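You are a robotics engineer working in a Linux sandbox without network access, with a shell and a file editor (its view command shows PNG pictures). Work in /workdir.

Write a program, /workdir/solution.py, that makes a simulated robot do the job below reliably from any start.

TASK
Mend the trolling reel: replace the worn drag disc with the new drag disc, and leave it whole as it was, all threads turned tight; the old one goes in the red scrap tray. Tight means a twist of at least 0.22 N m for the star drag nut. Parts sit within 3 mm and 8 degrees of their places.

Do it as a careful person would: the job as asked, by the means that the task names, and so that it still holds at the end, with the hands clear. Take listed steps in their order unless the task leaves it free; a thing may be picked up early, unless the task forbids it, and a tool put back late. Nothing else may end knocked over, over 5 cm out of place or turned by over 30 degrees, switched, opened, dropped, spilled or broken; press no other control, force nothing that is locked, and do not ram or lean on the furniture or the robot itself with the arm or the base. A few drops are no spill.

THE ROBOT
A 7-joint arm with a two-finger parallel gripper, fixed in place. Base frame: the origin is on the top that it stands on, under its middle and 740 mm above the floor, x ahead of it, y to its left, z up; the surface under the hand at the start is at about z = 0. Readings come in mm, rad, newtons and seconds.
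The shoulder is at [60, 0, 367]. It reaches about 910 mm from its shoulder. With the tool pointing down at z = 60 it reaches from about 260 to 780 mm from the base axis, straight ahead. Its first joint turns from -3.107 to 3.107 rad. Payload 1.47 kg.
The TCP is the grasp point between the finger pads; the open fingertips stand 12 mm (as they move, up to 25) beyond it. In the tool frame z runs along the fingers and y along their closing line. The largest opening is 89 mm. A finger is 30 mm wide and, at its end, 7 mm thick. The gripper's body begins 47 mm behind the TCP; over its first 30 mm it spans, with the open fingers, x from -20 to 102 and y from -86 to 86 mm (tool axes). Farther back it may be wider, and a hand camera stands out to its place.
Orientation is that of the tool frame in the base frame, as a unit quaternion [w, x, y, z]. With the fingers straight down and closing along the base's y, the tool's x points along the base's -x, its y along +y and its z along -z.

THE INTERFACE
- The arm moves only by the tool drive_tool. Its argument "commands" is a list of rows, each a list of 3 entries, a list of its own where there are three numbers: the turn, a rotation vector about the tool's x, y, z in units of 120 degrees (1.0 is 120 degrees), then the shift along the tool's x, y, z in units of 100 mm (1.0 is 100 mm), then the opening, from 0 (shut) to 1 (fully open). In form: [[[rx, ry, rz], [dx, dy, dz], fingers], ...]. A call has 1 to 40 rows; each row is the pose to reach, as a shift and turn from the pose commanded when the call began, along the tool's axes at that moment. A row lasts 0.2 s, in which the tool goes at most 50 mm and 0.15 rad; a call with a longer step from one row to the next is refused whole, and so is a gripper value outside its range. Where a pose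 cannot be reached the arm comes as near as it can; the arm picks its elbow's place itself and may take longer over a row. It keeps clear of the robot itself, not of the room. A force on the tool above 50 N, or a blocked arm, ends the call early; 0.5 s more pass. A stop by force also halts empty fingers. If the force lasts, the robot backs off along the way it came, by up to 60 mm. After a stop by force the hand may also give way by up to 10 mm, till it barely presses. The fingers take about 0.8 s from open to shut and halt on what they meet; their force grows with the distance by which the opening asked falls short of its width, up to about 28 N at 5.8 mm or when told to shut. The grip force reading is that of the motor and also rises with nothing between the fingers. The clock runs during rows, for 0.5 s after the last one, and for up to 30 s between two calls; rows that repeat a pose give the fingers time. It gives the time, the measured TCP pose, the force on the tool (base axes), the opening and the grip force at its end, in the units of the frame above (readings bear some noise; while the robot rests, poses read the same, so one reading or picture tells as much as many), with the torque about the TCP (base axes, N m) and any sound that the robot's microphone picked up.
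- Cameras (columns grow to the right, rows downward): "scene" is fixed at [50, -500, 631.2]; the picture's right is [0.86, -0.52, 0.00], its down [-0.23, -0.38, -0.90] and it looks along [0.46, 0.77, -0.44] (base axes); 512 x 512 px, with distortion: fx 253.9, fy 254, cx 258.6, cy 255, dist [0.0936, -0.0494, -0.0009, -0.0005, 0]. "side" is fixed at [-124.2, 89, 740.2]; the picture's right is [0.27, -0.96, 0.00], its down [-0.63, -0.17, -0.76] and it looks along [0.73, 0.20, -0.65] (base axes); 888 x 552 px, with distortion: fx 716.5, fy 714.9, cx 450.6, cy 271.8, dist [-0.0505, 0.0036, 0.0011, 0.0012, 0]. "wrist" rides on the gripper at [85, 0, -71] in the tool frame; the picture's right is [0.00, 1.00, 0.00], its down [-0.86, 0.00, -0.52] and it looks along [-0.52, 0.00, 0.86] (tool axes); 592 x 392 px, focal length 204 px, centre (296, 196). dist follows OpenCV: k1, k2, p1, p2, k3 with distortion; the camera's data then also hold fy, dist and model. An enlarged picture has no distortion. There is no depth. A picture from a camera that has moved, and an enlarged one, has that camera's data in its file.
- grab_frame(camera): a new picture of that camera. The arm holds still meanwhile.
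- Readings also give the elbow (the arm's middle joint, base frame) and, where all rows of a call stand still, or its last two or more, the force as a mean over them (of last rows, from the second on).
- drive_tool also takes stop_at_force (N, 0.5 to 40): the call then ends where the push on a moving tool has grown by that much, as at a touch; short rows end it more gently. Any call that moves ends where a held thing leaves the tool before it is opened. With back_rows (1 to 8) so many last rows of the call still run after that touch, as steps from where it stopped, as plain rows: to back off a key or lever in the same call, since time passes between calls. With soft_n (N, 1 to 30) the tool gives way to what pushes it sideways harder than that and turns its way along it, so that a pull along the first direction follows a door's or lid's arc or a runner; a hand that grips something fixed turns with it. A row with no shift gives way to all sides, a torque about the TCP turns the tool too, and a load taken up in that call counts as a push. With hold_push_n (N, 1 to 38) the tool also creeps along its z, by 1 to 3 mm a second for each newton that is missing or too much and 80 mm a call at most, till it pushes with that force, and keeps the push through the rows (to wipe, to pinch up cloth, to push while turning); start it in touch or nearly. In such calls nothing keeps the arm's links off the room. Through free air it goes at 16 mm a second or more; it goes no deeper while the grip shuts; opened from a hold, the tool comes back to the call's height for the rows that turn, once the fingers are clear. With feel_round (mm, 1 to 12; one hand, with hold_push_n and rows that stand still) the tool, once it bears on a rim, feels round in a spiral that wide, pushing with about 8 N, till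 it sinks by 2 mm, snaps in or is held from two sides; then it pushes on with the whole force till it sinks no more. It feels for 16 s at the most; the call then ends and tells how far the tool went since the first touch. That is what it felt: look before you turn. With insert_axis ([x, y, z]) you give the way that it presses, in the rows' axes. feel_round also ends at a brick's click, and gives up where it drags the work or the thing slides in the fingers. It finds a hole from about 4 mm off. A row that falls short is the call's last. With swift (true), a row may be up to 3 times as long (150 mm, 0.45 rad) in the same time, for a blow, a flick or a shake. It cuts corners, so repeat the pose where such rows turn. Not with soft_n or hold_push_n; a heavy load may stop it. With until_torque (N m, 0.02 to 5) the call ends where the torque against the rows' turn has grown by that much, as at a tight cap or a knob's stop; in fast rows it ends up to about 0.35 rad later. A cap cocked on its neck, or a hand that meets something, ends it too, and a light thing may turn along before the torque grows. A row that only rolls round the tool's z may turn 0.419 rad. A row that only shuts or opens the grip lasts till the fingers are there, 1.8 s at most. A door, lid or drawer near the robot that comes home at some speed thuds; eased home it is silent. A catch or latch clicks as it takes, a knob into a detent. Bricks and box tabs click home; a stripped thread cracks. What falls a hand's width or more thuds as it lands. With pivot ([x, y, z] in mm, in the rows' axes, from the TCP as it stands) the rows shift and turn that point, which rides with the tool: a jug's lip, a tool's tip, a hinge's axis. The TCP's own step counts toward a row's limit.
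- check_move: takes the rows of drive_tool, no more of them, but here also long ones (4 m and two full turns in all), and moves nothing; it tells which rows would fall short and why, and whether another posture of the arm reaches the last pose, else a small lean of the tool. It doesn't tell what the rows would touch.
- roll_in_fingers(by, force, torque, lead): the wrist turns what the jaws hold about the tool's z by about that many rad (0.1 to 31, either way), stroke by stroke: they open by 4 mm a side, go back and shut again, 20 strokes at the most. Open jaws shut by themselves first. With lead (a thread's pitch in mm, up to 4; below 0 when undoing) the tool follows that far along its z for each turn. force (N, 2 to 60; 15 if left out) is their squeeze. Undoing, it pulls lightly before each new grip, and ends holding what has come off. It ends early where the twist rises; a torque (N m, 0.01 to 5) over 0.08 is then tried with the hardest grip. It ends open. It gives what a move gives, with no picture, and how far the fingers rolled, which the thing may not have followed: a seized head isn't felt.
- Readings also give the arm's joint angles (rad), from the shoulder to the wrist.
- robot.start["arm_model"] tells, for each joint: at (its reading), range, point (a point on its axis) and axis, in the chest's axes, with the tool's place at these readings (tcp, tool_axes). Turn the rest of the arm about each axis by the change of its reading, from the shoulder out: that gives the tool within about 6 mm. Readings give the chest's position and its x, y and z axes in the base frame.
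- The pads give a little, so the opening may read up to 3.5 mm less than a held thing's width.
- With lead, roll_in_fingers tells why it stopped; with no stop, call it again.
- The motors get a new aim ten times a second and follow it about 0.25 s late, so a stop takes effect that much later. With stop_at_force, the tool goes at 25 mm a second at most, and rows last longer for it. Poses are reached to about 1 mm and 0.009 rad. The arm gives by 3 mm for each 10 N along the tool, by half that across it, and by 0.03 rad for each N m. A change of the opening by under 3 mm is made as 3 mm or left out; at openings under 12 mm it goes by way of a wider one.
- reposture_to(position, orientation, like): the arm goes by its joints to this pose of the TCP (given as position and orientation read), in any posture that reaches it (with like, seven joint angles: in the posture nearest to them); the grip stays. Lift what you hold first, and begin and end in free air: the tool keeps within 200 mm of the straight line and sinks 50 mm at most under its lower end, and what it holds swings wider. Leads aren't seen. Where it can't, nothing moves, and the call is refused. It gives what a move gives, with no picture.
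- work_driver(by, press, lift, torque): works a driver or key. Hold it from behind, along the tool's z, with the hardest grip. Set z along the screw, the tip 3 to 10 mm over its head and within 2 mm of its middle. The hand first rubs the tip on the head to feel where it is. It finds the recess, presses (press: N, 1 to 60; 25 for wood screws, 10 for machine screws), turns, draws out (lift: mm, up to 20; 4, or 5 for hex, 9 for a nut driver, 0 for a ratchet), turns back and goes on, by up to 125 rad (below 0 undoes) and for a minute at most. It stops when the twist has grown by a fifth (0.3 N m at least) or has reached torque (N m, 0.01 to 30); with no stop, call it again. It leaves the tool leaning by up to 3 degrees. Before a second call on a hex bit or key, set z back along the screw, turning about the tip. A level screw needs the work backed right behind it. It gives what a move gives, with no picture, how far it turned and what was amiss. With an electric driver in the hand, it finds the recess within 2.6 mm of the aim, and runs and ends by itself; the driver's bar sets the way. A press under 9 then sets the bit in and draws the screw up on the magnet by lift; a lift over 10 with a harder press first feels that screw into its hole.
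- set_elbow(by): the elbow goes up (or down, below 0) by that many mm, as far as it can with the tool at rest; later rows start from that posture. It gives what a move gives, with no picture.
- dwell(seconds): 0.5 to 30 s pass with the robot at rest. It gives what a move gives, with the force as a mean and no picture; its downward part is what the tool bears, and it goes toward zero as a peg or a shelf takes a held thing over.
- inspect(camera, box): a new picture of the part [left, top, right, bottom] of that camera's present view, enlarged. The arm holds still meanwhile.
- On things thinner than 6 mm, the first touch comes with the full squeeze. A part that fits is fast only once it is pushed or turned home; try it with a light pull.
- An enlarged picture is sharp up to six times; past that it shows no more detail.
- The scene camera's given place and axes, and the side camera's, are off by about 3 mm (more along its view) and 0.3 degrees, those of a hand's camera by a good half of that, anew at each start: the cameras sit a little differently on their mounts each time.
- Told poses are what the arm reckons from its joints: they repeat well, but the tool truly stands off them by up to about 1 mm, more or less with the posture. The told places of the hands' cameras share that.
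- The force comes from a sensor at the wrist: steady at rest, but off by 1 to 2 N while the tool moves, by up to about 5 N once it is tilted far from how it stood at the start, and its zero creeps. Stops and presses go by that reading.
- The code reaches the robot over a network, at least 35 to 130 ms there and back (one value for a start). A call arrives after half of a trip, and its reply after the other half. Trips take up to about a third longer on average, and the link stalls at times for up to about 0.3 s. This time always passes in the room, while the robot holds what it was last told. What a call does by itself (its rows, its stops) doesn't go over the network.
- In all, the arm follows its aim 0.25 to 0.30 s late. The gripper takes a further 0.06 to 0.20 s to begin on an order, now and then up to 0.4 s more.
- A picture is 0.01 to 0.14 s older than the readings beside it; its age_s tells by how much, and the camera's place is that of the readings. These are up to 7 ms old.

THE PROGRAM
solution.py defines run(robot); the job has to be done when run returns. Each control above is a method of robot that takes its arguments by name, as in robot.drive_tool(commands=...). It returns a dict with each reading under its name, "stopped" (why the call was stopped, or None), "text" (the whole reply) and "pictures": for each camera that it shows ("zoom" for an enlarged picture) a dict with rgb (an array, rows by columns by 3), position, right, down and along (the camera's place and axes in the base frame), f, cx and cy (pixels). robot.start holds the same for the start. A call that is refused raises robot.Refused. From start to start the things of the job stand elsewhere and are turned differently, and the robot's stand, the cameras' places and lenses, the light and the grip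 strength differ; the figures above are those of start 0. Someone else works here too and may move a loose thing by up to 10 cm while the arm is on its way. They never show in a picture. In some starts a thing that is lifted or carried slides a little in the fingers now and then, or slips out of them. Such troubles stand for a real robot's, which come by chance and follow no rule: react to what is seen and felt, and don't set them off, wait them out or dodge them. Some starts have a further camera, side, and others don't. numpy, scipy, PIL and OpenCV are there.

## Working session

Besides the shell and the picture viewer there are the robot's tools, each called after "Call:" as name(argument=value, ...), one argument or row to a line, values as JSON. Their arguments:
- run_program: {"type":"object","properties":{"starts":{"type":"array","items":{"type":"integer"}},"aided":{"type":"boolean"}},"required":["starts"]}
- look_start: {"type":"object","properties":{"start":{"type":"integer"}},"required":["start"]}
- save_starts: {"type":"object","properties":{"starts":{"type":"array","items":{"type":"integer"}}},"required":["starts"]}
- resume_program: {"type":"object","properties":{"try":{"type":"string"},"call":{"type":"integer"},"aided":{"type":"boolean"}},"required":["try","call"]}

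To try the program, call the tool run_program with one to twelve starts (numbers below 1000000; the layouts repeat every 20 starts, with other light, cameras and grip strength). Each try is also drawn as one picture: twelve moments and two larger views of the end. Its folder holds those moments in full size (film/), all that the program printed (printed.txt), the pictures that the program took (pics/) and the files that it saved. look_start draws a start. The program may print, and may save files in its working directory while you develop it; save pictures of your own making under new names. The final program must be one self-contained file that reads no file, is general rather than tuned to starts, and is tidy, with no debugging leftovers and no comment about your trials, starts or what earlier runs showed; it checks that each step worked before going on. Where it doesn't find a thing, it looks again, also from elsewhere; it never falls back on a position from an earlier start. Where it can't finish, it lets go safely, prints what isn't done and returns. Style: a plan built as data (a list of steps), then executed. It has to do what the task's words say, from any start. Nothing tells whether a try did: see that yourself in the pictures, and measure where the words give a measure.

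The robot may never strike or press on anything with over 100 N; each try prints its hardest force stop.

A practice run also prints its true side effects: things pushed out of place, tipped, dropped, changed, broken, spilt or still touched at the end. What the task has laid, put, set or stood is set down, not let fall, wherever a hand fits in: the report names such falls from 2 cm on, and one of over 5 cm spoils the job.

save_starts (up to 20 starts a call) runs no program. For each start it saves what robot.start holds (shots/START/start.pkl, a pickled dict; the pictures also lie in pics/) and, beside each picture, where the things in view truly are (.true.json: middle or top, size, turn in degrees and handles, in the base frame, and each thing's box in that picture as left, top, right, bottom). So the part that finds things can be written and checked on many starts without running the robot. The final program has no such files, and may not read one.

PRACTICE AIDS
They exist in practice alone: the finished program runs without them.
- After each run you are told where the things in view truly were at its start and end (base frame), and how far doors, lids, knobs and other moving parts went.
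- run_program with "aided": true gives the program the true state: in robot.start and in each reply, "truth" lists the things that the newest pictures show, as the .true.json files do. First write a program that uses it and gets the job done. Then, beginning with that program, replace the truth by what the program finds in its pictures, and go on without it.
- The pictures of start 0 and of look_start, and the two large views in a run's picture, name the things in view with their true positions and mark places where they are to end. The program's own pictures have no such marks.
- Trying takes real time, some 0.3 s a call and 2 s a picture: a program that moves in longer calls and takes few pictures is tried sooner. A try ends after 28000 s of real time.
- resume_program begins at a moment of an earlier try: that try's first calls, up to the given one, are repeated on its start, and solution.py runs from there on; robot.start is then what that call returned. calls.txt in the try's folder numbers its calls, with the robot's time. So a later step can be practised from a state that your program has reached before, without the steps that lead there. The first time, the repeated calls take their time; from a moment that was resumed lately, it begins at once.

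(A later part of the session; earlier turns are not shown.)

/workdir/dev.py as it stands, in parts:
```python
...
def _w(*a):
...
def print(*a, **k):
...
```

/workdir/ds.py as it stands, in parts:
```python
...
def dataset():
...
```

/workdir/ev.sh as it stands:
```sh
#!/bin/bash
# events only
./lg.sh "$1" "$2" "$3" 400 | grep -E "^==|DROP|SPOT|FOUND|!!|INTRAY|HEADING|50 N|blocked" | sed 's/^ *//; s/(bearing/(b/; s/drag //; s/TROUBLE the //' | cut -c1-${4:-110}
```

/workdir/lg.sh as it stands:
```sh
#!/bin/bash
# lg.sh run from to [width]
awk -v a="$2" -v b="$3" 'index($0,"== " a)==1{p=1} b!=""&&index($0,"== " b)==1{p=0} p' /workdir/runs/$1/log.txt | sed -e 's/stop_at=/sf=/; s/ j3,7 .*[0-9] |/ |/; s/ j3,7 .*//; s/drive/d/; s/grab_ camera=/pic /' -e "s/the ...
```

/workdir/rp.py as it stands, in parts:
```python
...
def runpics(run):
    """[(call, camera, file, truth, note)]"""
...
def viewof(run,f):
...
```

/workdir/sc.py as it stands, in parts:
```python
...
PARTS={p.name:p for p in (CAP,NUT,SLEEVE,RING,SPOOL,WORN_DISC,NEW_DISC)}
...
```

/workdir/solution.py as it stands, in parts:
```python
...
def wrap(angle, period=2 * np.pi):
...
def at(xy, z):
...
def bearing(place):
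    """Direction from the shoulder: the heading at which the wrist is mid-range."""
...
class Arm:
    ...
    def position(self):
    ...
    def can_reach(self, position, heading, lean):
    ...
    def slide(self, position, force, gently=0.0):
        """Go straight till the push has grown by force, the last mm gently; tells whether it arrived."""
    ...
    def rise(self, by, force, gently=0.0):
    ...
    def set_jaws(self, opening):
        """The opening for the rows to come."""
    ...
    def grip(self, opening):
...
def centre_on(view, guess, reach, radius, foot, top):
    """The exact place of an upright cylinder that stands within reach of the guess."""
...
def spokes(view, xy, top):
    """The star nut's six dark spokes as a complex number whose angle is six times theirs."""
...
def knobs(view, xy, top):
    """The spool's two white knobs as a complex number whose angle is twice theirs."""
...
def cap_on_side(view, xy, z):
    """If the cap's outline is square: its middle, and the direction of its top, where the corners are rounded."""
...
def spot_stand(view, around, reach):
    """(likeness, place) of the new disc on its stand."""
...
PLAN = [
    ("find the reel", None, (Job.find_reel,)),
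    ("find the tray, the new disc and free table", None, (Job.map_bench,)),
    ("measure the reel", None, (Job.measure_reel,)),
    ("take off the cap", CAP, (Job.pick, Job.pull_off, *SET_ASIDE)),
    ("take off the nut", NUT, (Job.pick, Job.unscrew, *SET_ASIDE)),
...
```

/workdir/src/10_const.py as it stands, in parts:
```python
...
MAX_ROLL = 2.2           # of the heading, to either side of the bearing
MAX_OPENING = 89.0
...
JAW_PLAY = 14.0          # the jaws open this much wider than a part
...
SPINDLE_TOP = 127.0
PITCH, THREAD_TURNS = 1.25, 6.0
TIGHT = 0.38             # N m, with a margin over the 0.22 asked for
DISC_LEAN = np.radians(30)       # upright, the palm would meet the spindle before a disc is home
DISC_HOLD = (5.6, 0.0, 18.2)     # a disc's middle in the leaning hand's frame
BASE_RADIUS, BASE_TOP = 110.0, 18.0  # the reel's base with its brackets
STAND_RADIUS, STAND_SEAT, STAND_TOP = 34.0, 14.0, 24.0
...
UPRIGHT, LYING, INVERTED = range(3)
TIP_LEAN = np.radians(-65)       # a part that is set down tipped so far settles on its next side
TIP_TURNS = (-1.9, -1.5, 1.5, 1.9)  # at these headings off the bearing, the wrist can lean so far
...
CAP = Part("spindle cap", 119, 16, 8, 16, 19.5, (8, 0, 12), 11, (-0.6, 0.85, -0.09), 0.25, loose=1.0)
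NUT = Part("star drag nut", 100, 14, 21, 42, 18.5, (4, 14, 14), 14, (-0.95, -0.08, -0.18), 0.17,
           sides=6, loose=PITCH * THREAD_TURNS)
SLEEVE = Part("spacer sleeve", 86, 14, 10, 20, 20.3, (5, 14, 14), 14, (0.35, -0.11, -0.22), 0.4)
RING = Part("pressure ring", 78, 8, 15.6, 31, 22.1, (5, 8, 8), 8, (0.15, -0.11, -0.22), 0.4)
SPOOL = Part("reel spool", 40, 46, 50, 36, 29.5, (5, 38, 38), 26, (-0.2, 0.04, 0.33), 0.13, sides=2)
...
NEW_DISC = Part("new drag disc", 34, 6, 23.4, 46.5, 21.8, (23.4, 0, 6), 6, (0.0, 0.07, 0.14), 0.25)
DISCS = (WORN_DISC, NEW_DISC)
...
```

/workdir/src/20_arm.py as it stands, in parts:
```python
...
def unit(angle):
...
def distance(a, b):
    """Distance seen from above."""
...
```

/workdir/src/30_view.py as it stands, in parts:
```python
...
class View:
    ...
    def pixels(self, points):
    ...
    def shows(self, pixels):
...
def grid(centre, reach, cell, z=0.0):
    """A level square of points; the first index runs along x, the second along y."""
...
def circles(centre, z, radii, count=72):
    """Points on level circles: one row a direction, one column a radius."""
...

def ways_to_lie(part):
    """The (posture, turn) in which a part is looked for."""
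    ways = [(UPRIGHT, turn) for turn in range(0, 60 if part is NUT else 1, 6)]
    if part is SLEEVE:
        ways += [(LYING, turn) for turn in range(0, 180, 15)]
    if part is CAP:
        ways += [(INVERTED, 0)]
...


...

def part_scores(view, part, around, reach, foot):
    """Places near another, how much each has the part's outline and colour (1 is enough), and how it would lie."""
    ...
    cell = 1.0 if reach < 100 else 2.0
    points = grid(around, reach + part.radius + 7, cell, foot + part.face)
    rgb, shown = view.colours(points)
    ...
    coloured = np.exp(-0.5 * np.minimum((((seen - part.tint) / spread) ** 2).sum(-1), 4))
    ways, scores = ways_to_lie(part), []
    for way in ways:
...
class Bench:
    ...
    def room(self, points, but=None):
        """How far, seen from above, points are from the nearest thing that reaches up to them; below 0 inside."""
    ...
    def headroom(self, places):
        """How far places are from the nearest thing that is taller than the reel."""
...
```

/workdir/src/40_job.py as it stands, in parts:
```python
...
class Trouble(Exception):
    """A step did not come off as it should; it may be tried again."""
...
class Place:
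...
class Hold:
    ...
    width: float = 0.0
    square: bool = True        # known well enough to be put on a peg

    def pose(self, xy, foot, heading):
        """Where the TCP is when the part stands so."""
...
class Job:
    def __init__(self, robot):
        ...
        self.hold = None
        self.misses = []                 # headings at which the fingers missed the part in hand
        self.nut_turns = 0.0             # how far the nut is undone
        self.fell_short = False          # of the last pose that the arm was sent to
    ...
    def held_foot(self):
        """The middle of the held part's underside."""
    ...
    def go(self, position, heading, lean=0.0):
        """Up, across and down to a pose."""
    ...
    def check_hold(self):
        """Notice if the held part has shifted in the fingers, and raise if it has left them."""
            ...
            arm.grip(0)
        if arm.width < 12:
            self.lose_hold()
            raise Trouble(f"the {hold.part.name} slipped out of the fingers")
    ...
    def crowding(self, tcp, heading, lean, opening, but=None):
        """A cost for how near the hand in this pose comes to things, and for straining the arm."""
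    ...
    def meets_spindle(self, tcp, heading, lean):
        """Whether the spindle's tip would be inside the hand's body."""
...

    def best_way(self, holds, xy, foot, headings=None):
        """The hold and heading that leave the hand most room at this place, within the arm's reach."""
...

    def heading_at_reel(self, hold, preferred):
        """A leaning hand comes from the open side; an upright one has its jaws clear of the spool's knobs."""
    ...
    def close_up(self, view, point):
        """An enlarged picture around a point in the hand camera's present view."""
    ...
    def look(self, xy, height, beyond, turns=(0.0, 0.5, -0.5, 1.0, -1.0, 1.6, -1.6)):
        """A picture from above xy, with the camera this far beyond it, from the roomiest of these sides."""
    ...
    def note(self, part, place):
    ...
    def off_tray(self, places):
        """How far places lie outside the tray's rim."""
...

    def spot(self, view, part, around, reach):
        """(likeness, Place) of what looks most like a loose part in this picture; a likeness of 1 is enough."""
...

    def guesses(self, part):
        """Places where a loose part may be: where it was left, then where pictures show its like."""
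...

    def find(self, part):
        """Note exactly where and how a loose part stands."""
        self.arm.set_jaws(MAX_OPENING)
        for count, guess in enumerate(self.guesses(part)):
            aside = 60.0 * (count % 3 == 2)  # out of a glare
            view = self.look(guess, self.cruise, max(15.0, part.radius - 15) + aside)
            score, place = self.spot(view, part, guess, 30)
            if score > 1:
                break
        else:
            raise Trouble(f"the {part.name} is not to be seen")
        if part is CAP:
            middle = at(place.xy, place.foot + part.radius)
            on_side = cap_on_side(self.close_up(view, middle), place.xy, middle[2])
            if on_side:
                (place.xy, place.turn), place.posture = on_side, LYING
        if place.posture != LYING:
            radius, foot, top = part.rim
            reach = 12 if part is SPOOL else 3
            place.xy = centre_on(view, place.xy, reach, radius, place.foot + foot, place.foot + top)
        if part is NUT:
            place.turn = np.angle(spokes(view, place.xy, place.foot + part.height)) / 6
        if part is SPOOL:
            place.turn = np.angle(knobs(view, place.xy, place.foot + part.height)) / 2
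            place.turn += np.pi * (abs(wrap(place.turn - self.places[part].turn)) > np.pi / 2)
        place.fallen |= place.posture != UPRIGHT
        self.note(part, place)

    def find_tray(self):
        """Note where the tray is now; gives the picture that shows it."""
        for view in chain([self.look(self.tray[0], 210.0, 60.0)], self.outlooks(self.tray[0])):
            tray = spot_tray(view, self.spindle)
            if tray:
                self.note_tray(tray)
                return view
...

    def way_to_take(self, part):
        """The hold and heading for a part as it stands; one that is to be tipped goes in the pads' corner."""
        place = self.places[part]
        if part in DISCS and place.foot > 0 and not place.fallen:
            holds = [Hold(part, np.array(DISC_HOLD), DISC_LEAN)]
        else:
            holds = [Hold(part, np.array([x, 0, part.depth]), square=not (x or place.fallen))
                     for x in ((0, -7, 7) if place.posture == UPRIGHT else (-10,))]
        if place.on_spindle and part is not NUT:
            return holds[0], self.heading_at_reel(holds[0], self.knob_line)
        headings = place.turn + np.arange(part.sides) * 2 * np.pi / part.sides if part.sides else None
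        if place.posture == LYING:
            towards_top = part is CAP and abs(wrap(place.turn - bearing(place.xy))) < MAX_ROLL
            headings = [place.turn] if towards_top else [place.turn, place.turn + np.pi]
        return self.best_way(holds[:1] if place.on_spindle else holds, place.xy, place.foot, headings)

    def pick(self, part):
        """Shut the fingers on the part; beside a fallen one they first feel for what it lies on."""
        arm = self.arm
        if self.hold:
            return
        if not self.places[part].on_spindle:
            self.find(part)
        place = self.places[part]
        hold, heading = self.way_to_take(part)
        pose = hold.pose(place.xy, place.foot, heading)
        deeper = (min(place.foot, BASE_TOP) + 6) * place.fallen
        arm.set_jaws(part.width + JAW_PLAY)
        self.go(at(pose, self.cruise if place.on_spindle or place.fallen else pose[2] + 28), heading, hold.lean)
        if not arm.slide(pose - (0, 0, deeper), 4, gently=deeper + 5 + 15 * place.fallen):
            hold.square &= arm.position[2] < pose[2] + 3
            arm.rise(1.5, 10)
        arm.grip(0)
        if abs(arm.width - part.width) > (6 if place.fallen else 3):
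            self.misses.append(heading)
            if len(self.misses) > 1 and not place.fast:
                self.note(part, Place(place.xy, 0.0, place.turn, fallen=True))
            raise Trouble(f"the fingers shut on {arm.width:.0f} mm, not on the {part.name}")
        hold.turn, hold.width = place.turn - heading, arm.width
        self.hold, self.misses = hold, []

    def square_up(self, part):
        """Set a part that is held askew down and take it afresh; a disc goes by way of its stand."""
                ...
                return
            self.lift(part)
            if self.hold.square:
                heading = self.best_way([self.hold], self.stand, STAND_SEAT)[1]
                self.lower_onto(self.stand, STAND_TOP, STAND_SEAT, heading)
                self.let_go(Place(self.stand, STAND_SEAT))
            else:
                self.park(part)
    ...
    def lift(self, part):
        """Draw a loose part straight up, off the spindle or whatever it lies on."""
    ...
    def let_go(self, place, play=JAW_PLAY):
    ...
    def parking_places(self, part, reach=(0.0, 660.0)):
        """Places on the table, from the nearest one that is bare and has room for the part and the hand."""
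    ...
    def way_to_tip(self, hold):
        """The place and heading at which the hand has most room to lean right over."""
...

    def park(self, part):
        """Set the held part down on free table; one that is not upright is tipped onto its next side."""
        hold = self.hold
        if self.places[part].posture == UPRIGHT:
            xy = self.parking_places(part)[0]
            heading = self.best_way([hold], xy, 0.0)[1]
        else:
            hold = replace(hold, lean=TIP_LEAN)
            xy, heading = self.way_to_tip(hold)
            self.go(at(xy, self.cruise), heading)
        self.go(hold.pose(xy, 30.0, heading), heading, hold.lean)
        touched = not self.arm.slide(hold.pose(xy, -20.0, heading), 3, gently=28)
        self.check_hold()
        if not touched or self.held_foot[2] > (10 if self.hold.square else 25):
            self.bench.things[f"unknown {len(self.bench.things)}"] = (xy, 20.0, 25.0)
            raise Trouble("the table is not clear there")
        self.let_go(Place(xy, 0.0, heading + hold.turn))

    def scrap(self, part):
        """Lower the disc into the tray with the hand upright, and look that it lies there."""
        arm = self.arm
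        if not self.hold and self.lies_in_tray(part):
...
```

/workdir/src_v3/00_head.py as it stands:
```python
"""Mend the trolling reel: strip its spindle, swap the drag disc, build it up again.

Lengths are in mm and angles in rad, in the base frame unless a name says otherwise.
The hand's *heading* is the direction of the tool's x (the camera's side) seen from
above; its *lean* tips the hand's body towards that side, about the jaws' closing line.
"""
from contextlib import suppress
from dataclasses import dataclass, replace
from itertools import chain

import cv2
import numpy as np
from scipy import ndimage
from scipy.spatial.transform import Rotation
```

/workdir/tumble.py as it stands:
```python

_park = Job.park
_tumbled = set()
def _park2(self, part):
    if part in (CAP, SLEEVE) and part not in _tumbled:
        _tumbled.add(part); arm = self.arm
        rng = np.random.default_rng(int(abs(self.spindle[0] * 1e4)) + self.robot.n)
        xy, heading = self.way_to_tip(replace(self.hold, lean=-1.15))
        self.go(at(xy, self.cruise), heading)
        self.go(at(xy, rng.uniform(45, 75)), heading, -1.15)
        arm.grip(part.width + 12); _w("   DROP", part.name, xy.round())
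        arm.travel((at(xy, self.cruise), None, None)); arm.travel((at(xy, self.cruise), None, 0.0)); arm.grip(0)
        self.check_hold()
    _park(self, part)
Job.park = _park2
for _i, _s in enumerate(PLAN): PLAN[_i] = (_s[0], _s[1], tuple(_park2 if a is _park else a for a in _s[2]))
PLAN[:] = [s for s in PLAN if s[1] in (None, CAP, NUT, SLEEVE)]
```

View /workdir/v/m.png

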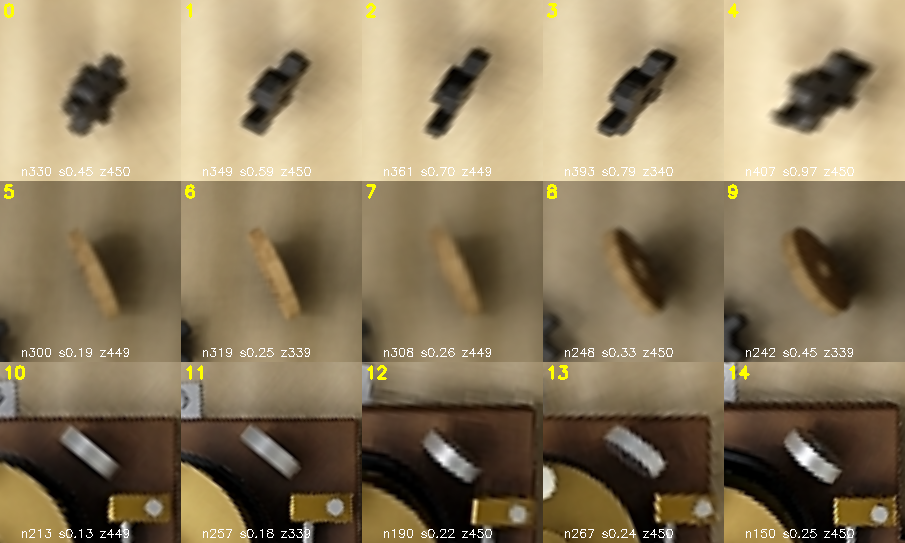

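```bash
cd /workdir && python3 - <<'EOF'
def sub(f, a, b, n=1):
    s=open(f).read(); assert s.count(a)>=1, (f,a); open(f,'w').write(s.replace(a,b,n))
V='src/30_view.py'
s=open(V).read()
i=s.index('def ways_to_lie'); j=s.index('def part_scores')
s=s[:i]+'''def ways_to_lie(part, on_side):
    """The (posture, turn) in which a part is looked for."""
    if on_side:
        return [(LYING, turn) for turn in np.radians(np.arange(0, 180, 7.5))]
    ways = [(UPRIGHT, turn) for turn in np.radians(np.arange(0, 60 if part is NUT else 1, 6))]
    return ways + [(INVERTED, 0.0)] if part is CAP else ways


def silhouette(part, posture, turn, cell):
    """How far the points of a grid lie inside the part's outline, seen from above."""
    points = grid((0, 0), 1.25 * part.radius + 4, cell)[..., :2]
    if posture == LYING:
        along, across = abs(points @ unit(turn)), abs(points @ unit(turn + np.pi / 2))
        inside = np.minimum(part.height / 2 - along, part.radius - across)
        return np.minimum(inside, np.maximum(NUT_HUB - across, 4.5 - along)) if part is NUT else inside
    radii = distance(points, (0, 0))
    inside = part.radius - radii
    if part is NUT:
        across = abs(points @ unit(turn + np.pi / 2 + np.arange(3) * np.pi / 3)).min(-1)
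        return np.minimum(inside, np.maximum(NUT_HUB - radii, 3.2 - across))
    bored = posture == INVERTED or part not in (CAP, SPOOL)
    return np.minimum(inside, radii - 4.6) if bored else inside


'''+s[j:]
open(V,'w').write(s)
sub(V,'def part_scores(view, part, around, reach, foot):','def part_scores(view, part, around, reach, foot, on_side=False):')
sub(V,'cell, foot + part.face)','cell, foot + (part.radius if on_side else part.face))')
sub(V,'ways_to_lie(part), []','ways_to_lie(part, on_side), []')
sub('src/10_const.py','PITCH, THREAD_TURNS = 1.25, 6.0\n','PITCH, THREAD_TURNS = 1.25, 6.0\nNUT_HUB = 13.5           # its radius between the spokes\n')
EOF
cat > edge2.py <<'EOF'
from ds import *
for run,name,c in (('runs/039_start161','star drag nut',(552,102,21)),('runs/039_start168','new drag disc',(328,64,23)),('runs/039_start160','pressure ring',(325,339,33))):
    c=np.array(c,float); L=[]; p=PARTS[name]; foot=18 if c[2]>30 else 0
    for n,cam,f,tr,nx in runpics(run):
        if cam!='wrist' or n<{'1':330,'8':185,'0':120}[run[-1]]: continue
        v=viewof(run,f)
        if v.shows(v.pixels(circles(c,c[2],25,8))).all() and not any(np.linalg.norm(v.origin-o[2].origin)<20 for o in L): L.append((distance(c,v.origin)/(v.origin[2]-c[2]),n,v))
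    L.sort(key=lambda a:a[0]); print(name)
    for s,n,v in L[:8]:
        o=[]
        for side in (True,False):
            pts,sc,k=part_scores(v,p,c,110,foot,side); i=np.argmax(sc*(distance(pts,c)<15)); o.append("%.2f d%.0f t%.0f"%(sc[i],distance(pts[i],c),np.degrees(k[i][1])))
        print("  slope %.2f z%.0f"%(s,v.origin[2]),o)
D=dataset(); import collections
for name,p in PARTS.items():
    if p in (SPOOL,CAP): continue
    F=collections.defaultdict(list); T=[]
    for j,x in enumerate(D):
        v=x['v']; wide=v.origin[2]>300; t=x['truth'].get(name)
        if p is SLEEVE and t and t['tilt']==90 and t['centre'][2]<12 and v.shows(v.pixels(circles(t['centre'],9,14,8))).all() and distance(t['centre'],v.origin)/v.origin[2]<0.4:
            pts,s,k=part_scores(v,p,np.array(t['centre'])+3,100 if wide else 30,0,True); T.append(round(float((s*(distance(pts,t['centre'])<8)).max()),2))
        if j%7: continue
        for foot in (0,18):
            pts,s,k=part_scores(v,p,v.origin,250 if wide else 95,foot,True)
            out=distance(pts,x['spindle'])
            s=s*(x['b'].headroom(pts)>30)*(out>62)*((out<110) if foot else (x['b'].room(np.insert(pts,2,0,axis=1))>0))
            for o,u in x['truth'].items():
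                if o in PARTS: s=s*(distance(pts,u['centre'])>(PARTS[o].radius+(p.radius+15 if o==name else 0)))
            i=s.argmax(); F[foot,wide].append((s[i],x['run'],pts[i].round()))
    print(name,T)
    for k,f in sorted(F.items()):
        f.sort(key=lambda a:-a[0]); print('   foot,wide',k,np.percentile([a[0] for a in f],[100,95,80,50]),f[0][1:],f[1][1:])
EOF
python3 edge2.py
```

```text
star drag nut
  slope 0.45 z450 ['1.01 d2 t60', '0.44 d4 t42']
  slope 0.59 z450 ['1.72 d0 t53', '0.29 d6 t24']
  slope 0.70 z450 ['1.68 d2 t60', '0.33 d6 t30']
  slope 0.80 z340 ['1.32 d3 t53', '0.32 d0 t48']
  slope 0.97 z449 ['0.82 d2 t45', '0.32 d8 t12']
  slope 1.14 z450 ['1.49 d11 t45', '0.24 d4 t12']
new drag disc
  slope 0.19 z448 ['2.08 d3 t112', '0.62 d14 t0']
  slope 0.25 z339 ['2.02 d3 t112', '0.66 d14 t0']
  slope 0.26 z449 ['1.86 d3 t112', '0.69 d14 t0']
  slope 0.33 z449 ['2.26 d4 t120', '0.42 d12 t0']
  slope 0.45 z339 ['2.25 d6 t120', '0.33 d10 t0']
  slope 0.49 z449 ['1.90 d0 t120', '0.53 d15 t0']
  slope 0.60 z449 ['1.05 d10 t98', '0.74 d6 t0']
  slope 0.66 z449 ['1.53 d7 t128', '0.40 d8 t0']
pressure ring
  slope 0.08 z234 ['1.85 d0 t142', '0.34 d11 t0']
  slope 0.13 z449 ['1.71 d0 t142', '0.21 d9 t0']
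  slope 0.18 z339 ['1.73 d0 t142', '0.23 d9 t0']
  slope 0.23 z450 ['1.63 d3 t142', '0.36 d8 t0']
  slope 0.25 z449 ['1.79 d3 t142', '0.21 d6 t0']
  slope 0.25 z450 ['1.48 d3 t135', '0.37 d6 t0']
  slope 0.30 z241 ['1.57 d3 t135', '0.16 d11 t0']
  slope 0.31 z340 ['1.42 d3 t135', '0.35 d6 t0']
star drag nut []
   foot,wide (0, np.False_) [0.24 0.22 0.2  0.18] ('032_53', array([449., 149.])) ('024_start45_c155', array([ 98., 422.]))
   foot,wide (0, np.True_) [0.84 0.72 0.46 0.34] ('032_52', array([ 95., 169.])) ('032_56', array([533., 278.]))
   foot,wide (18, np.False_) [1.11 0.46 0.27 0.02] ('023_start21_c183', array([380., 238.])) ('023_start20_c208', array([375., 347.]))
   foot,wide (18, np.True_) [1.18 0.85 0.72 0.58] ('032_60', array([383., 355.])) ('032_60', array([384., 351.]))
spacer sleeve [1.59, 1.17, 1.85, 1.57, 1.46, 1.34, 1.99, 1.33, 1.32]
   foot,wide (0, np.False_) [1.16 1.06 0.73 0.12] ('024_start46_c137', array([167., 567.])) ('023_start21_c183', array([418., 276.]))
   foot,wide (0, np.True_) [1.23 1.13 0.87 0.63] ('032_52', array([415., 283.])) ('032_58', array([603., 154.]))
   foot,wide (18, np.False_) [1.16 1.06 0.91 0.01] ('023_start21_c183', array([415., 256.])) ('024_start46_c137', array([167., 577.]))
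   foot,wide (18, np.True_) [1.49 1.32 1.04 0.76] ('032_58', array([463., 287.])) ('032_52', array([413., 285.]))
pressure ring []
   foot,wide (0, np.False_) [0.56 0.3  0.27 0.19] ('024_start46_c137', array([163., 564.])) ('032_52', array([425., 291.]))
   foot,wide (0, np.True_) [0.95 0.87 0.58 0.44] ('032_57', array([605., 386.])) ('032_52', array([460., 403.]))
   foot,wide (18, np.False_) [0.88 0.74 0.35 0.01] ('023_start20_c208', array([375., 356.])) ('023_start24_c226', array([334., 255.]))
   foot,wide (18, np.True_) [1.1  1.06 1.   0.78] ('032_60', array([386., 357.])) ('032_54', array([ 487., -271.]))
worn drag disc []
   foot,wide (0, np.False_) [0.55 0.5  0.43 0.31] ('032_54', array([ 350., -280.])) ('024_start43_c233', array([ 250., -409.]))
   foot,wide (0, np.True_) [0.87 0.83 0.76 0.58] ('023_start23_c274', array([  85., -415.])) ('032_56', array([476., 207.]))
   foot,wide (18, np.False_) [0.94 0.69 0.46 0.02] ('023_start24_c226', array([335., 248.])) ('023_start21_c183', array([369., 225.]))
   foot,wide (18, np.True_) [1.08 1.02 0.95 0.75] ('032_52', array([338., 349.])) ('032_57', array([332., 356.]))
new drag disc []
   foot,wide (0, np.False_) [1.49 1.13 0.92 0.68] ('023_start21_c183', array([333., 218.])) ('024_start46_c137', array([116., 613.]))
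   foot,wide (0, np.True_) [1.46 1.33 1.25 1.13] ('032_53', array([294., 174.])) ('032_56', array([506., 124.]))
   foot,wide (18, np.False_) [1.35 1.28 1.12 0.11] ('023_start20_c208', array([312., 340.])) ('023_start21_c183', array([367., 215.]))
   foot,wide (18, np.True_) [1.47 1.3  1.27 1.17] ('032_53', array([306., 178.])) ('032_54', array([ 381., -376.]))
```

```bash
cd /workdir && python3 - <<'EOF'
def sub(f, a, b, n=1):
    s=open(f).read(); assert s.count(a)>=1, (f,a); open(f,'w').write(s.replace(a,b,n))
def block(f, a, b, new):
    s=open(f).read(); i=s.index(a); j=s.index(b,i); open(f,'w').write(s[:i]+new+s[j:])
J='src/40_job.py'; C='src/10_const.py'
sub(J,'''    square: bool = True        # known well enough to be put on a peg
''','''    square: bool = True        # known well enough to be put on a peg
    to_tip: bool = False       # taken so that it can be tipped onto its next side
''')
sub(J,'''        self.misses = []                 # headings at which the fingers missed the part in hand
''','''        self.misses = []                 # headings at which the fingers missed the part that is wanted
        self.decoys = []                 # places where something else was taken for it
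''')
sub(J,"        if arm.width < 12:\n","        if arm.width < min(12.0, hold.width / 2):\n")
block(J,'    def best_way','    def heading_at_reel','''    def best_way(self, holds, xy, foot, headings=None, roll=MAX_ROLL):
        """The hold and heading that leave the hand most room at this place, within the arm's reach."""
        def cost(way):
            hold, heading = way
            missed = sum(abs(wrap(heading - miss, np.pi)) < 0.3 for miss in self.misses)
            return 2000 * missed + 500 * (hold is not holds[0]) + self.crowding(
                hold.pose(xy, foot, heading), heading, hold.lean, hold.part.width + JAW_PLAY, hold.part.name)

        ahead = bearing(xy)
        turns = np.radians(np.arange(-120, 121, 15)) if headings is None else wrap(np.asarray(headings) - ahead)
        for hold, heading in sorted(((hold, ahead + turn) for hold in holds for turn in turns if abs(turn) < roll),
                                    key=cost):
            tcp = hold.pose(xy, foot, heading)
            if not self.meets_spindle(tcp, heading, hold.lean) and (
                    not hold.lean or self.arm.can_reach(tcp, heading, hold.lean)):
                return hold, heading
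        raise Trouble(f"the {holds[0].part.name} is out of reach")

''')
block(J,'    def spot(self','    def guesses','''    def plausible(self, part, places, foot, on_side):
        """How far a likeness of the part is to be believed at these places, from 0 to 1."""
        def room(z):
            return self.bench.room(np.insert(places, 2, z, axis=1), part.name)

        trust = 1.0 * (room(foot + 24) > 5)
        if on_side:  # the edges of the reel's base and brackets look like parts on their sides
            at_reel = 0.8 * (part not in (SLEEVE, NEW_DISC))
            trust *= np.where(distance(places, self.spindle) > BASE_RADIUS, room(0) > 0, at_reel)
        if part is CAP:  # and the tray's corners like the cap
            trust *= self.off_tray(places) > 6
        for xy in [place.xy for other, place in self.places.items() if other is not part] + self.decoys:
            trust *= distance(places, xy) > 12
        return trust

    def spot(self, view, part, around, reach):
        """(likeness, Place) of what looks most like a loose part in this picture; a likeness of 1 is enough."""
        left, best = self.places[part], (0.0, None)
        if left.foot == STAND_SEAT:
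            score, xy = spot_stand(view, around, reach + 20)
            if score > 0.4:
                return 2 * score, Place(xy, STAND_SEAT)
        levels = [(0.0, np.inf)]  # (height, how far from the spindle it reaches)
        if left.fallen:
            levels.append((BASE_TOP, BASE_RADIUS))
            if self.places[SPOOL].on_spindle:
                levels.append((SPOOL.seat + SPOOL.face, SPOOL.radius))
        upset = (left.fallen or left.posture != UPRIGHT) and part not in (CAP, SPOOL)
        for (foot, radius), on_side in product(levels, (False, True) if upset else (False,)):
            places, scores, ways = part_scores(view, part, around, reach, foot, on_side)
            scores *= (distance(places, self.spindle) < radius) * self.plausible(part, places, foot, on_side)
            if scores.max() > best[0]:
                posture, turn = ways[scores.argmax()]
                place = Place(places[scores.argmax()], foot, turn, fallen=left.fallen, posture=int(posture))
                best = scores.max(), place
        return best

''')
block(J,'    def find(self','    def find_tray','''    def find(self, part):
        """Note exactly where and how a loose part stands."""
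        left = self.places[part]
        self.arm.set_jaws(MAX_OPENING)
        for count, guess in enumerate(self.guesses(part)):
            aside = 60.0 * (count % 3 == 2)  # out of a glare
            view = self.look(guess, self.cruise, max(15.0, part.radius - 15) + aside)
            score, place = self.spot(view, part, guess, 30)
            if score > 1:
                break
        else:
            self.note(part, Place(left.xy, 0.0, left.turn, fallen=True))
            self.decoys = []
            raise Trouble(f"the {part.name} is not to be seen")
        if part is CAP:
            middle = at(place.xy, place.foot + part.radius)
            on_side = cap_on_side(self.close_up(view, middle), place.xy, middle[2])
            if on_side:
                (place.xy, place.turn), place.posture = on_side, LYING
        if place.posture != LYING:
            radius, foot, top = part.rim
            reach = 12 if part is SPOOL else 3
            place.xy = centre_on(view, place.xy, reach, radius, place.foot + foot, place.foot + top)
        if part is NUT and place.posture == UPRIGHT:
            place.turn = np.angle(spokes(view, place.xy, place.foot + part.height)) / 6
            place.posture = INVERTED if left.posture == INVERTED else UPRIGHT  # both faces look alike
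        elif part is SPOOL:
            place.turn = np.angle(knobs(view, place.xy, place.foot + part.height)) / 2
        if part is SPOOL or part is NUT and place.posture == LYING:  # and so do both ends of these lines
            place.turn = left.turn + wrap(place.turn - left.turn, np.pi)
        place.fallen |= place.posture != UPRIGHT
        self.note(part, place)

''')
block(J,'    def way_to_take','    def square_up','''    def way_to_take(self, part):
        """The hold and heading for a part as it stands."""
        place = self.places[part]
        if place.posture == LYING:
            return self.way_to_take_lying(part)
        if place.posture == INVERTED and not place.on_spindle:
            middle, lean = (LEANING_HOLD, DISC_LEAN) if part is NUT else ((PAD_CORNER, 0, part.depth), 0.0)
            holds = [Hold(part, np.array(middle), lean, square=False, to_tip=True)]
        elif part in DISCS and place.foot > 0 and not place.fallen:
            holds = [Hold(part, np.array(LEANING_HOLD), DISC_LEAN)]
        else:
            holds = [Hold(part, np.array([x, 0, part.depth]), square=not (x or place.fallen)) for x in (0, -7, 7)]
        if place.on_spindle and part is not NUT:
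            return holds[0], self.heading_at_reel(holds[0], self.knob_line)
        headings = place.turn + np.arange(part.sides) * 2 * np.pi / part.sides if part.sides else None
        return self.best_way(holds[:1] if place.on_spindle else holds, place.xy, place.foot, headings)

    def way_to_take_lying(self, part):
        """Head for the part's top, so as to tip it up; failing that, take it anyhow, to move it into the open."""
        place = self.places[part]
        headings = place.turn + np.pi / 2 * np.array([0, 2, 1, 3])
        if not self.misses:
            with suppress(Trouble):
                hold = Hold(part, np.array([PAD_CORNER, 0, part.depth]), square=False, to_tip=True)
                return self.best_way([hold], place.xy, place.foot, headings[:1 if part in (CAP, NUT) else 2], 2.7)
        return self.best_way([Hold(part, np.array([0, 0, part.depth]), square=False)], place.xy, place.foot, headings)

    def pick(self, part):
        """Shut the fingers on the part; beside a fallen one they first feel for what it lies on."""
        arm = self.arm
        if self.hold:
            return
        if not self.places[part].on_spindle:
            self.find(part)
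        place = self.places[part]
        hold, heading = self.way_to_take(part)
        pose = hold.pose(place.xy, place.foot, heading)
        deeper = (min(place.foot, BASE_TOP) + 6) * place.fallen
        arm.set_jaws(part.width + JAW_PLAY)
        self.go(at(pose, self.cruise if place.on_spindle or place.fallen else pose[2] + 28), heading, hold.lean)
        if not arm.slide(pose - (0, 0, deeper), 4, gently=deeper + 5 + 15 * place.fallen):
            hold.square &= arm.position[2] < pose[2] + 3
            arm.rise(1.5, 10)
        arm.grip(0)
        play = 6 if place.fallen else 3
        least = part.height / 2 if place.posture == LYING and not hold.to_tip else part.width - play
        if not least < arm.width < part.width + play:
            self.misses.append(heading)
            if place.fallen and arm.width < 2 and arm.position[2] < pose[2] + 6:
                self.decoys.append(place.xy)
            if len(self.misses) > 1 and not place.fast:
                self.note(part, Place(place.xy, 0.0, place.turn, fallen=True))
            raise Trouble(f"the fingers shut on {arm.width:.0f} mm, not on the {part.name}")
        hold.turn, hold.width = place.turn - heading, arm.width
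        self.hold, self.misses, self.decoys = hold, [], []

''')
block(J,'    def park(self','    def scrap','''    def park(self, part):
        """Set the held part down on free table, tipping it if it was taken for that."""
        hold = self.hold
        if hold.to_tip:
            hold = replace(hold, lean=TIP_LEAN)
            xy, heading = self.way_to_tip(hold)
            place = Place(xy, 0.0, heading, posture=LYING)
            self.go(at(xy, self.cruise), heading)
        else:
            xy = self.parking_places(part)[0]
            heading = self.best_way([hold], xy, 0.0)[1]
            place = Place(xy, 0.0, heading + hold.turn, posture=self.places[part].posture)
        self.go(hold.pose(xy, 30.0, heading), heading, hold.lean)
        touched = not self.arm.slide(hold.pose(xy, -20.0, heading), 3, gently=28)
        self.check_hold()
        if not touched or self.held_foot[2] > (10 if self.hold.square else 25):
            self.bench.things[f"unknown {len(self.bench.things)}"] = (xy, 20.0, 25.0)
            raise Trouble("the table is not clear there")
        self.let_go(place)

''')
sub(J,'''        self.lift(part)
        self.find_tray()
''','''        self.lift(part)
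        if self.places[part].posture != UPRIGHT:
            self.park(part)
            raise Trouble(f"the {part.name} stood on its edge")
        self.find_tray()
''')
sub(J,'''        self.note(part, place)

    def leave''','''        self.note(part, place)
        if part is NUT and self.held_foot[2] < part.seat + part.loose / 2:
            place.posture, self.hold.square = INVERTED, False
            raise Trouble("the nut slid past its thread, so it is upside down")

    def leave''')
sub(C,"DISC_HOLD = (5.6, 0.0, 18.2)     # a disc's middle in the leaning hand's frame","LEANING_HOLD = (5.6, 0.0, 18.2)  # a part's middle in the leaning hand's frame")
sub(C,"TIP_LEAN = np.radians(-65)       # a part","PAD_CORNER = -10.0                  # a part that is to be tipped is held here along the tool's x\nTIP_LEAN = np.radians(-65)          # a part")
sub('src/00_head.py','import chain','import chain, product')
open('edgetest.py','w').write('''
_park = Job.park
_tumbled = set()
def _park2(self, part):
    _park(self, part)
    if part in (NUT, RING) and part not in _tumbled:
        _tumbled.add(part); self.stand_on_edge(part)
def _edge(self, part):
    arm = self.arm
    self.find(part); place = self.places[part]
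    hold = Hold(part, np.array(LEANING_HOLD if part is NUT else (9, 0, 21.5)), DISC_LEAN, square=False)
    hold, heading = self.best_way([hold], place.xy, place.foot, place.turn + np.arange(6) * np.pi / 3)
    pose = hold.pose(place.xy, place.foot, heading); arm.set_jaws(part.width + 14)
    self.go(at(pose, 100), heading, hold.lean)
    if not arm.slide(pose, 4, gently=15): arm.rise(1, 10)
    arm.grip(0); hold.width = arm.width; self.hold = hold; self.bench.things.pop(part.name)
    hold = replace(hold, lean=np.radians(-60))
    xy, heading = self.way_to_tip(hold)
    self.go(at(xy, self.cruise), heading); self.go(at(xy, 60), heading, hold.lean)
    arm.slide(at(xy, 10), 2, gently=35)
    _w("   DROP on edge", part.name)
    self.let_go(Place(xy, 0.0, heading + np.pi * (int(self.spindle[0] * 100) % 3 == 0), fallen=True))
Job.stand_on_edge = _edge
Job.park = _park2
for _i, _s in enumerate(PLAN): PLAN[_i] = (_s[0], _s[1], tuple(_park2 if a is _park else a for a in _s[2]))
PLAN[:] = [s for s in PLAN if s[1] in (None, CAP, NUT, SLEEVE, RING)]
''')
EOF
awk 'length>120{print FILENAME": "FNR": "length}' src/*.py; grep -n DISC_HOLD src/*; ./build.sh dev.py edgetest.py; python3 -m pyflakes solution.py 2>&1 | head
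```

```text
python3.13: No module named pyflakes
```

Call:
run_program(
  starts=[170,171,172,173,174,175],
  aided=true,
)

```text
start 170: the program ran to its end; ended at 263 s after 139 calls; force stops 0; side effects: none; picture: runs/040_start170/film.png
truly, at the start (base frame, mm): new drag disc middle [312.0, 344.0, 17.0], turned -107.0 degrees; reel spool middle [285.0, 570.0, 63.0], turned -90.0 degrees; pressure ring middle [285.0, 570.0, 82.0], turned -90.0 degrees; spacer sleeve middle [285.0, 570.0, 93.0], turned -90.0 degrees; star drag nut middle [285.0, 570.0, 107.0], turned -90.0 degrees; spindle cap middle [285.0, 570.0, 127.0], turned -90.0 degrees; red scrap tray inside top [403.0, 227.0, 4.0], turned -94.0 degrees; peg stand middle [312.0, 344.0, 12.0], turned -107.0 degrees
truly, at the end (base frame, mm): new drag disc middle [312.0, 344.0, 17.0], turned -107.0 degrees; reel spool middle [285.0, 570.0, 63.0], turned -90.0 degrees; pressure ring middle [285.0, 570.0, 82.0], turned -90.0 degrees; spacer sleeve middle [151.0, 835.0, 9.0], turned 112.0 degrees; star drag nut middle [82.0, 589.0, 22.0], turned -176.0 degrees; spindle cap middle [141.0, 474.0, 8.0], turned -99.0 degrees; red scrap tray inside top [403.0, 227.0, 4.0], turned -94.0 degrees
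take off the sleeve: the spacer sleeve slipped out of the fingers
take off the sleeve: the arm fell short
take off the sleeve: the arm fell short
take off the sleeve: the arm fell short
take off the sleeve: the arm fell short
take off the sleeve: the arm fell short
take off the sleeve: the arm fell short
Not done: take off the sleeve; take off the pressure ring; fit the pressure ring; fit the sleeve; screw the nut tight; push on the cap; move the hand clear

start 171: the program ran to its end; ended at 712 s after 338 calls; force stops 0; side effects: none; picture: runs/040_start171/film.png
truly, at the start (base frame, mm): new drag disc middle [496.0, 332.0, 17.0], turned -27.0 degrees; reel spool middle [330.0, 285.0, 63.0], turned 0.0 degrees; pressure ring middle [330.0, 285.0, 82.0], turned 0.0 degrees; spacer sleeve middle [330.0, 285.0, 93.0], turned 0.0 degrees; star drag nut middle [330.0, 285.0, 107.0], turned 0.0 degrees; spindle cap middle [330.0, 285.0, 127.0], turned 0.0 degrees; red scrap tray inside top [665.0, 301.0, 4.0], turned 3.0 degrees
truly, at the end (base frame, mm): new drag disc middle [496.0, 332.0, 17.0], turned -27.0 degrees; reel spool middle [330.0, 285.0, 63.0], turned 0.0 degrees; pressure ring middle [330.0, 285.0, 82.0], turned 145.0 degrees; star drag nut middle [330.0, 285.0, 107.0], turned 23.0 degrees; spindle cap middle [330.0, 285.0, 127.0], turned 0.0 degrees; red scrap tray inside top [665.0, 301.0, 4.0], turned 3.0 degrees; leaflet middle [348.0, 523.0, 133.0], turned -9.0 degrees; peg stand middle [496.0, 332.0, 12.0], turned -27.0 degrees; red scrap tray middle [665.0, 301.0, 11.0], turned 3.0 degrees
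screw the nut tight: the nut slid past its thread, so it is upside down
The reel is mended.

start 172: the program ran to its end; ended at 748 s after 353 calls; force stops 0; side effects: none; picture: runs/040_start172/film.png
truly, at the start (base frame, mm): new drag disc middle [512.0, 275.0, 17.0], turned -29.0 degrees; reel spool middle [330.0, 285.0, 63.0], turned 0.0 degrees; pressure ring middle [330.0, 285.0, 82.0], turned 0.0 degrees; spacer sleeve middle [330.0, 285.0, 93.0], turned 0.0 degrees; star drag nut middle [330.0, 285.0, 107.0], turned 0.0 degrees; spindle cap middle [330.0, 285.0, 127.0], turned 0.0 degrees; red scrap tray inside top [635.0, 281.0, 4.0], turned -8.0 degrees; peg stand middle [512.0, 275.0, 12.0], turned -29.0 degrees; leaflet middle [263.0, 494.0, 133.0], turned 3.0 degrees; red scrap tray middle [635.0, 281.0, 11.0], turned -8.0 degrees
truly, at the end (base frame, mm): new drag disc middle [512.0, 275.0, 17.0], turned -29.0 degrees; reel spool middle [330.0, 285.0, 63.0], turned 0.0 degrees; pressure ring middle [330.0, 285.0, 82.0], turned 37.0 degrees; spacer sleeve middle [330.0, 285.0, 93.0], turned 0.0 degrees; star drag nut middle [330.0, 285.0, 107.0], turned 35.0 degrees; spindle cap middle [330.0, 285.0, 127.0], turned 0.0 degrees; red scrap tray inside top [635.0, 281.0, 4.0], turned -8.0 degrees; leaflet middle [263.0, 494.0, 133.0], turned 3.0 degrees; peg stand middle [512.0, 275.0, 12.0], turned -29.0 degrees; red scrap tray middle [635.0, 281.0, 11.0], turned -8.0 degrees
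screw the nut tight: the star drag nut does not go down its peg
screw the nut tight: the nut slid past its thread, so it is upside down
The reel is mended.

start 173: the program ran to its end; ended at 747 s after 355 calls; force stops 0; side effects: none; picture: runs/040_start173/film.png
truly, at the start (base frame, mm): new drag disc middle [487.0, 164.0, 17.0], turned 36.0 degrees; reel spool middle [330.0, 235.0, 63.0], turned 0.0 degrees; pressure ring middle [330.0, 235.0, 82.0], turned 0.0 degrees; spacer sleeve middle [330.0, 235.0, 93.0], turned 0.0 degrees; star drag nut middle [330.0, 235.0, 107.0], turned 0.0 degrees; spindle cap middle [330.0, 235.0, 127.0], turned 0.0 degrees; red scrap tray inside top [709.0, 217.0, 4.0], turned 31.0 degrees; peg stand middle [487.0, 164.0, 12.0], turned 36.0 degrees; leaflet middle [419.0, 447.0, 133.0], turned -8.0 degrees; red scrap tray middle [709.0, 217.0, 11.0], turned 31.0 degrees
truly, at the end (base frame, mm): new drag disc middle [487.0, 164.0, 17.0], turned 36.0 degrees; reel spool middle [330.0, 235.0, 63.0], turned 0.0 degrees; pressure ring middle [330.0, 235.0, 82.0], turned -75.0 degrees; spacer sleeve middle [330.0, 235.0, 93.0], turned -1.0 degrees; star drag nut middle [330.0, 235.0, 107.0], turned 37.0 degrees; spindle cap middle [330.0, 235.0, 127.0], turned 0.0 degrees; red scrap tray inside top [709.0, 217.0, 4.0], turned 31.0 degrees; leaflet middle [419.0, 447.0, 133.0], turned -8.0 degrees; peg stand middle [487.0, 164.0, 12.0], turned 36.0 degrees
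take off the pressure ring: the pressure ring slipped out of the fingers
screw the nut tight: the nut slid past its thread, so it is upside down
The reel is mended.

start 174: the program ran to its end; ended at 957 s after 388 calls; force stops 0; side effects: none; picture: runs/040_start174/film.png
truly, at the start (base frame, mm): new drag disc middle [551.0, -446.0, 17.0], turned -33.0 degrees; reel spool middle [435.0, -315.0, 63.0], turned -45.0 degrees; pressure ring middle [435.0, -315.0, 82.0], turned -45.0 degrees; spacer sleeve middle [435.0, -315.0, 93.0], turned -45.0 degrees; star drag nut middle [435.0, -315.0, 107.0], turned -45.0 degrees; spindle cap middle [435.0, -315.0, 127.0], turned -45.0 degrees; red scrap tray inside top [435.0, -517.0, 4.0], turned -78.0 degrees; leaflet middle [517.0, -77.0, 133.0], turned -39.0 degrees
truly, at the end (base frame, mm): new drag disc middle [551.0, -446.0, 17.0], turned -33.0 degrees; reel spool middle [435.0, -315.0, 63.0], turned -45.0 degrees; pressure ring middle [193.0, -467.0, 4.0], turned 87.0 degrees; spacer sleeve middle [259.0, -314.0, 7.0], turned -57.0 degrees; star drag nut middle [231.0, -555.0, 22.0], turned -67.0 degrees; spindle cap middle [291.0, -411.0, 8.0], turned -60.0 degrees; red scrap tray inside top [435.0, -517.0, 4.0], turned -78.0 degrees; red scrap tray middle [435.0, -517.0, 11.0], turned -78.0 degrees
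fit the pressure ring: the pressure ring is not to be seen
fit the pressure ring: the pressure ring is not to be seen
fit the pressure ring: the pressure ring is not to be seen
fit the pressure ring: the pressure ring is not to be seen
fit the pressure ring: the pressure ring is not to be seen
fit the pressure ring: the pressure ring is not to be seen
fit the pressure ring: the pressure ring slipped out of the fingers
Not done: fit the pressure ring; fit the sleeve; screw the nut tight; push on the cap; move the hand clear

start 175: the program ran to its end; ended at 613 s after 298 calls; force stops 0; side effects: none; picture: runs/040_start175/film.png
truly, at the start (base frame, mm): new drag disc middle [455.0, 239.0, 17.0], turned -21.0 degrees; reel spool middle [280.0, 285.0, 63.0], turned 0.0 degrees; pressure ring middle [280.0, 285.0, 82.0], turned 0.0 degrees; spacer sleeve middle [280.0, 285.0, 93.0], turned 0.0 degrees; star drag nut middle [280.0, 285.0, 107.0], turned 0.0 degrees; spindle cap middle [280.0, 285.0, 127.0], turned 0.0 degrees; red scrap tray inside top [623.0, 312.0, 4.0], turned -33.0 degrees; leaflet middle [180.0, 497.0, 133.0], turned 2.0 degrees; peg stand middle [455.0, 239.0, 12.0], turned -21.0 degrees
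truly, at the end (base frame, mm): new drag disc middle [455.0, 239.0, 17.0], turned -21.0 degrees; reel spool middle [280.0, 285.0, 63.0], turned 0.0 degrees; pressure ring middle [280.0, 285.0, 82.0], turned -76.0 degrees; spacer sleeve middle [280.0, 285.0, 93.0], turned -1.0 degrees; star drag nut middle [280.0, 285.0, 107.0], turned -98.0 degrees; spindle cap middle [280.0, 285.0, 127.0], turned 0.0 degrees; red scrap tray inside top [623.0, 312.0, 4.0], turned -33.0 degrees; leaflet middle [180.0, 497.0, 133.0], turned 2.0 degrees; peg stand middle [455.0, 239.0, 12.0], turned -21.0 degrees
The reel is mended.
```

```bash
cd /workdir && ./ev.sh 040_start174 "fit the pressure" "" | sed 's/array(//; s/pressure //; s/SPOT ring//' | head -22 | paste - - ; grep -o "ring \[[^;]*" runs/040_start174/log.txt | uniq | tail -5;  ./ev.sh 040_start174 "fit the pressure" "" | tail -8;  ./lg.sh 040_start172 "screw the nut" "" 900 | sed -E 's/\| .*(nut \[[^;]*);.*/| \1/' | cut -c1-190 | grep -B12 -A2 "does not go down"; for s in 171 172 173 175; do grep -o "j5,6 [-0-9.]* [-0-9.]*" runs/040_start$s/log.txt | awk 'BEGIN{m=9}{a=$2<0?-$2:$2; if(a>M)M=a; if($3<m)m=$3} END{print "max|j5|",M,"min j6",m}'; done
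```

```text
== fit the ring	 0.89 ([ 152., -445.]), 0.0, 1)
 0.84 ([ 151., -446.]), 0.0, 1)	 0.96 ([ 154., -445.]), 0.0, 1)
 0.61 ([ 151., -446.]), 0.0, 1)	 0.66 ([ 157., -446.]), 0.0, 1)
 0.56 ([ 151., -446.]), 0.0, 1)	 0.56 ([ 151., -446.]), 0.0, 1)
 0.51 ([ 157., -442.]), 0.0, 1)	 1.09 ([ 435., -300.]), 66, 1)
 0.79 ([ 420., -306.]), 66, 1)	 0.83 ([ 489., -258.]), 0.0, 1)
 0.60 ([ 490., -265.]), 18.0, 1)	 0.92 ([ 521., -296.]), 18.0, 1)
 0.20 ([ 506., -273.]), 0.0, 1)	 0.66 ([ 157., -442.]), 0.0, 1)
 0.76 ([ 597., -280.]), 0.0, 1)	!! ring is not to be seen
 0.95 ([ 152., -445.]), 0.0, 1)	 0.89 ([ 151., -444.]), 0.0, 1)
 0.97 ([ 154., -445.]), 0.0, 1)	 0.61 ([ 151., -444.]), 0.0, 1)
ring [154,-445,15] y-93 t90
ring [ 153.  -445.3] foot 0.0 turn 0 posture 1
ring [191,-467,4] y86 t0
ring [ 191.2 -467.1] foot 0.0 turn 0 posture 0
ring [193,-467,4] y87 t0
SPOT pressure ring 0.82 (array([ 149., -442.]), 0.0, 1)
SPOT pressure ring 1.16 (array([ 153., -445.]), 0.0, 1)
FOUND pressure ring [ 153.  -445.3] foot 0.0 turn 0 posture 1
HEADING 0 (b -78) [-10.    0.   22.1]
SPOT pressure ring 2.03 (array([ 191., -467.]), 0.0, 0)
FOUND pressure ring [ 191.2 -467.1] foot 0.0 turn 0 posture 0
HEADING -74 (b -74) [ 0.   0.  22.1]
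!! pressure ring slipped out of the fingers
 186 d5  t420 p[579.5,113.1,165.4] F[2.1,1.2,0.1] Tz0.30 w55.6
 187 d24  t426 p[510.3,108.4,165.3] F[0.3,0.3,0.0] Tz0.00 w88.4
 188 pic wrist | 
   SPOT star drag nut 2.63 (array([583., 115.]), 0.0, 0)
   FOUND star drag nut [583.1 114.3] foot 0.0 turn -22 posture 0
   HEADING 38 (bearing 12) [ 0.   0.  18.5]
 189 d9  t428 p[582.9,114.5,53.2] F[0.2,0.3,-0.1] Tz-0.01 w55.6
 190 d9 sf=4 t431 p[583.4,114.6,24.8] F[0.2,0.4,0.0] Tz-0.02 w55.6
 191 d1  t432 p[583.4,114.6,25.0] F[0.3,0.4,0.1] Tz-0.02 w42.0
 192 d3 sf=10 t434 p[583.3,114.1,39.8] F[0.2,0.0,-0.1] Tz-0.02 w42.0
 193 d16  t438 p[330.0,285.5,165.8] F[0.3,0.2,-0.2] Tz-0.01 w42.0
 194 d16 sf=4 t441 p[330.3,285.2,125.0] F[0.0,0.2,2.5] Tz-0.01 w42.0
!! TROUBLE the star drag nut does not go down its peg
 195 pic wrist | nut [330,285,107] y120 t180
 196 d10 sf=15 t444 p[329.6,285.3,170.7] F[0.4,0.3,-0.3] Tz-0.03 w42.0
max|j5| 1.0 min j6 -0.0
max|j5| 1.2 min j6 -0.1
max|j5| 1 min j6 -0.1
max|j5| 1.0 min j6 -0.1
```

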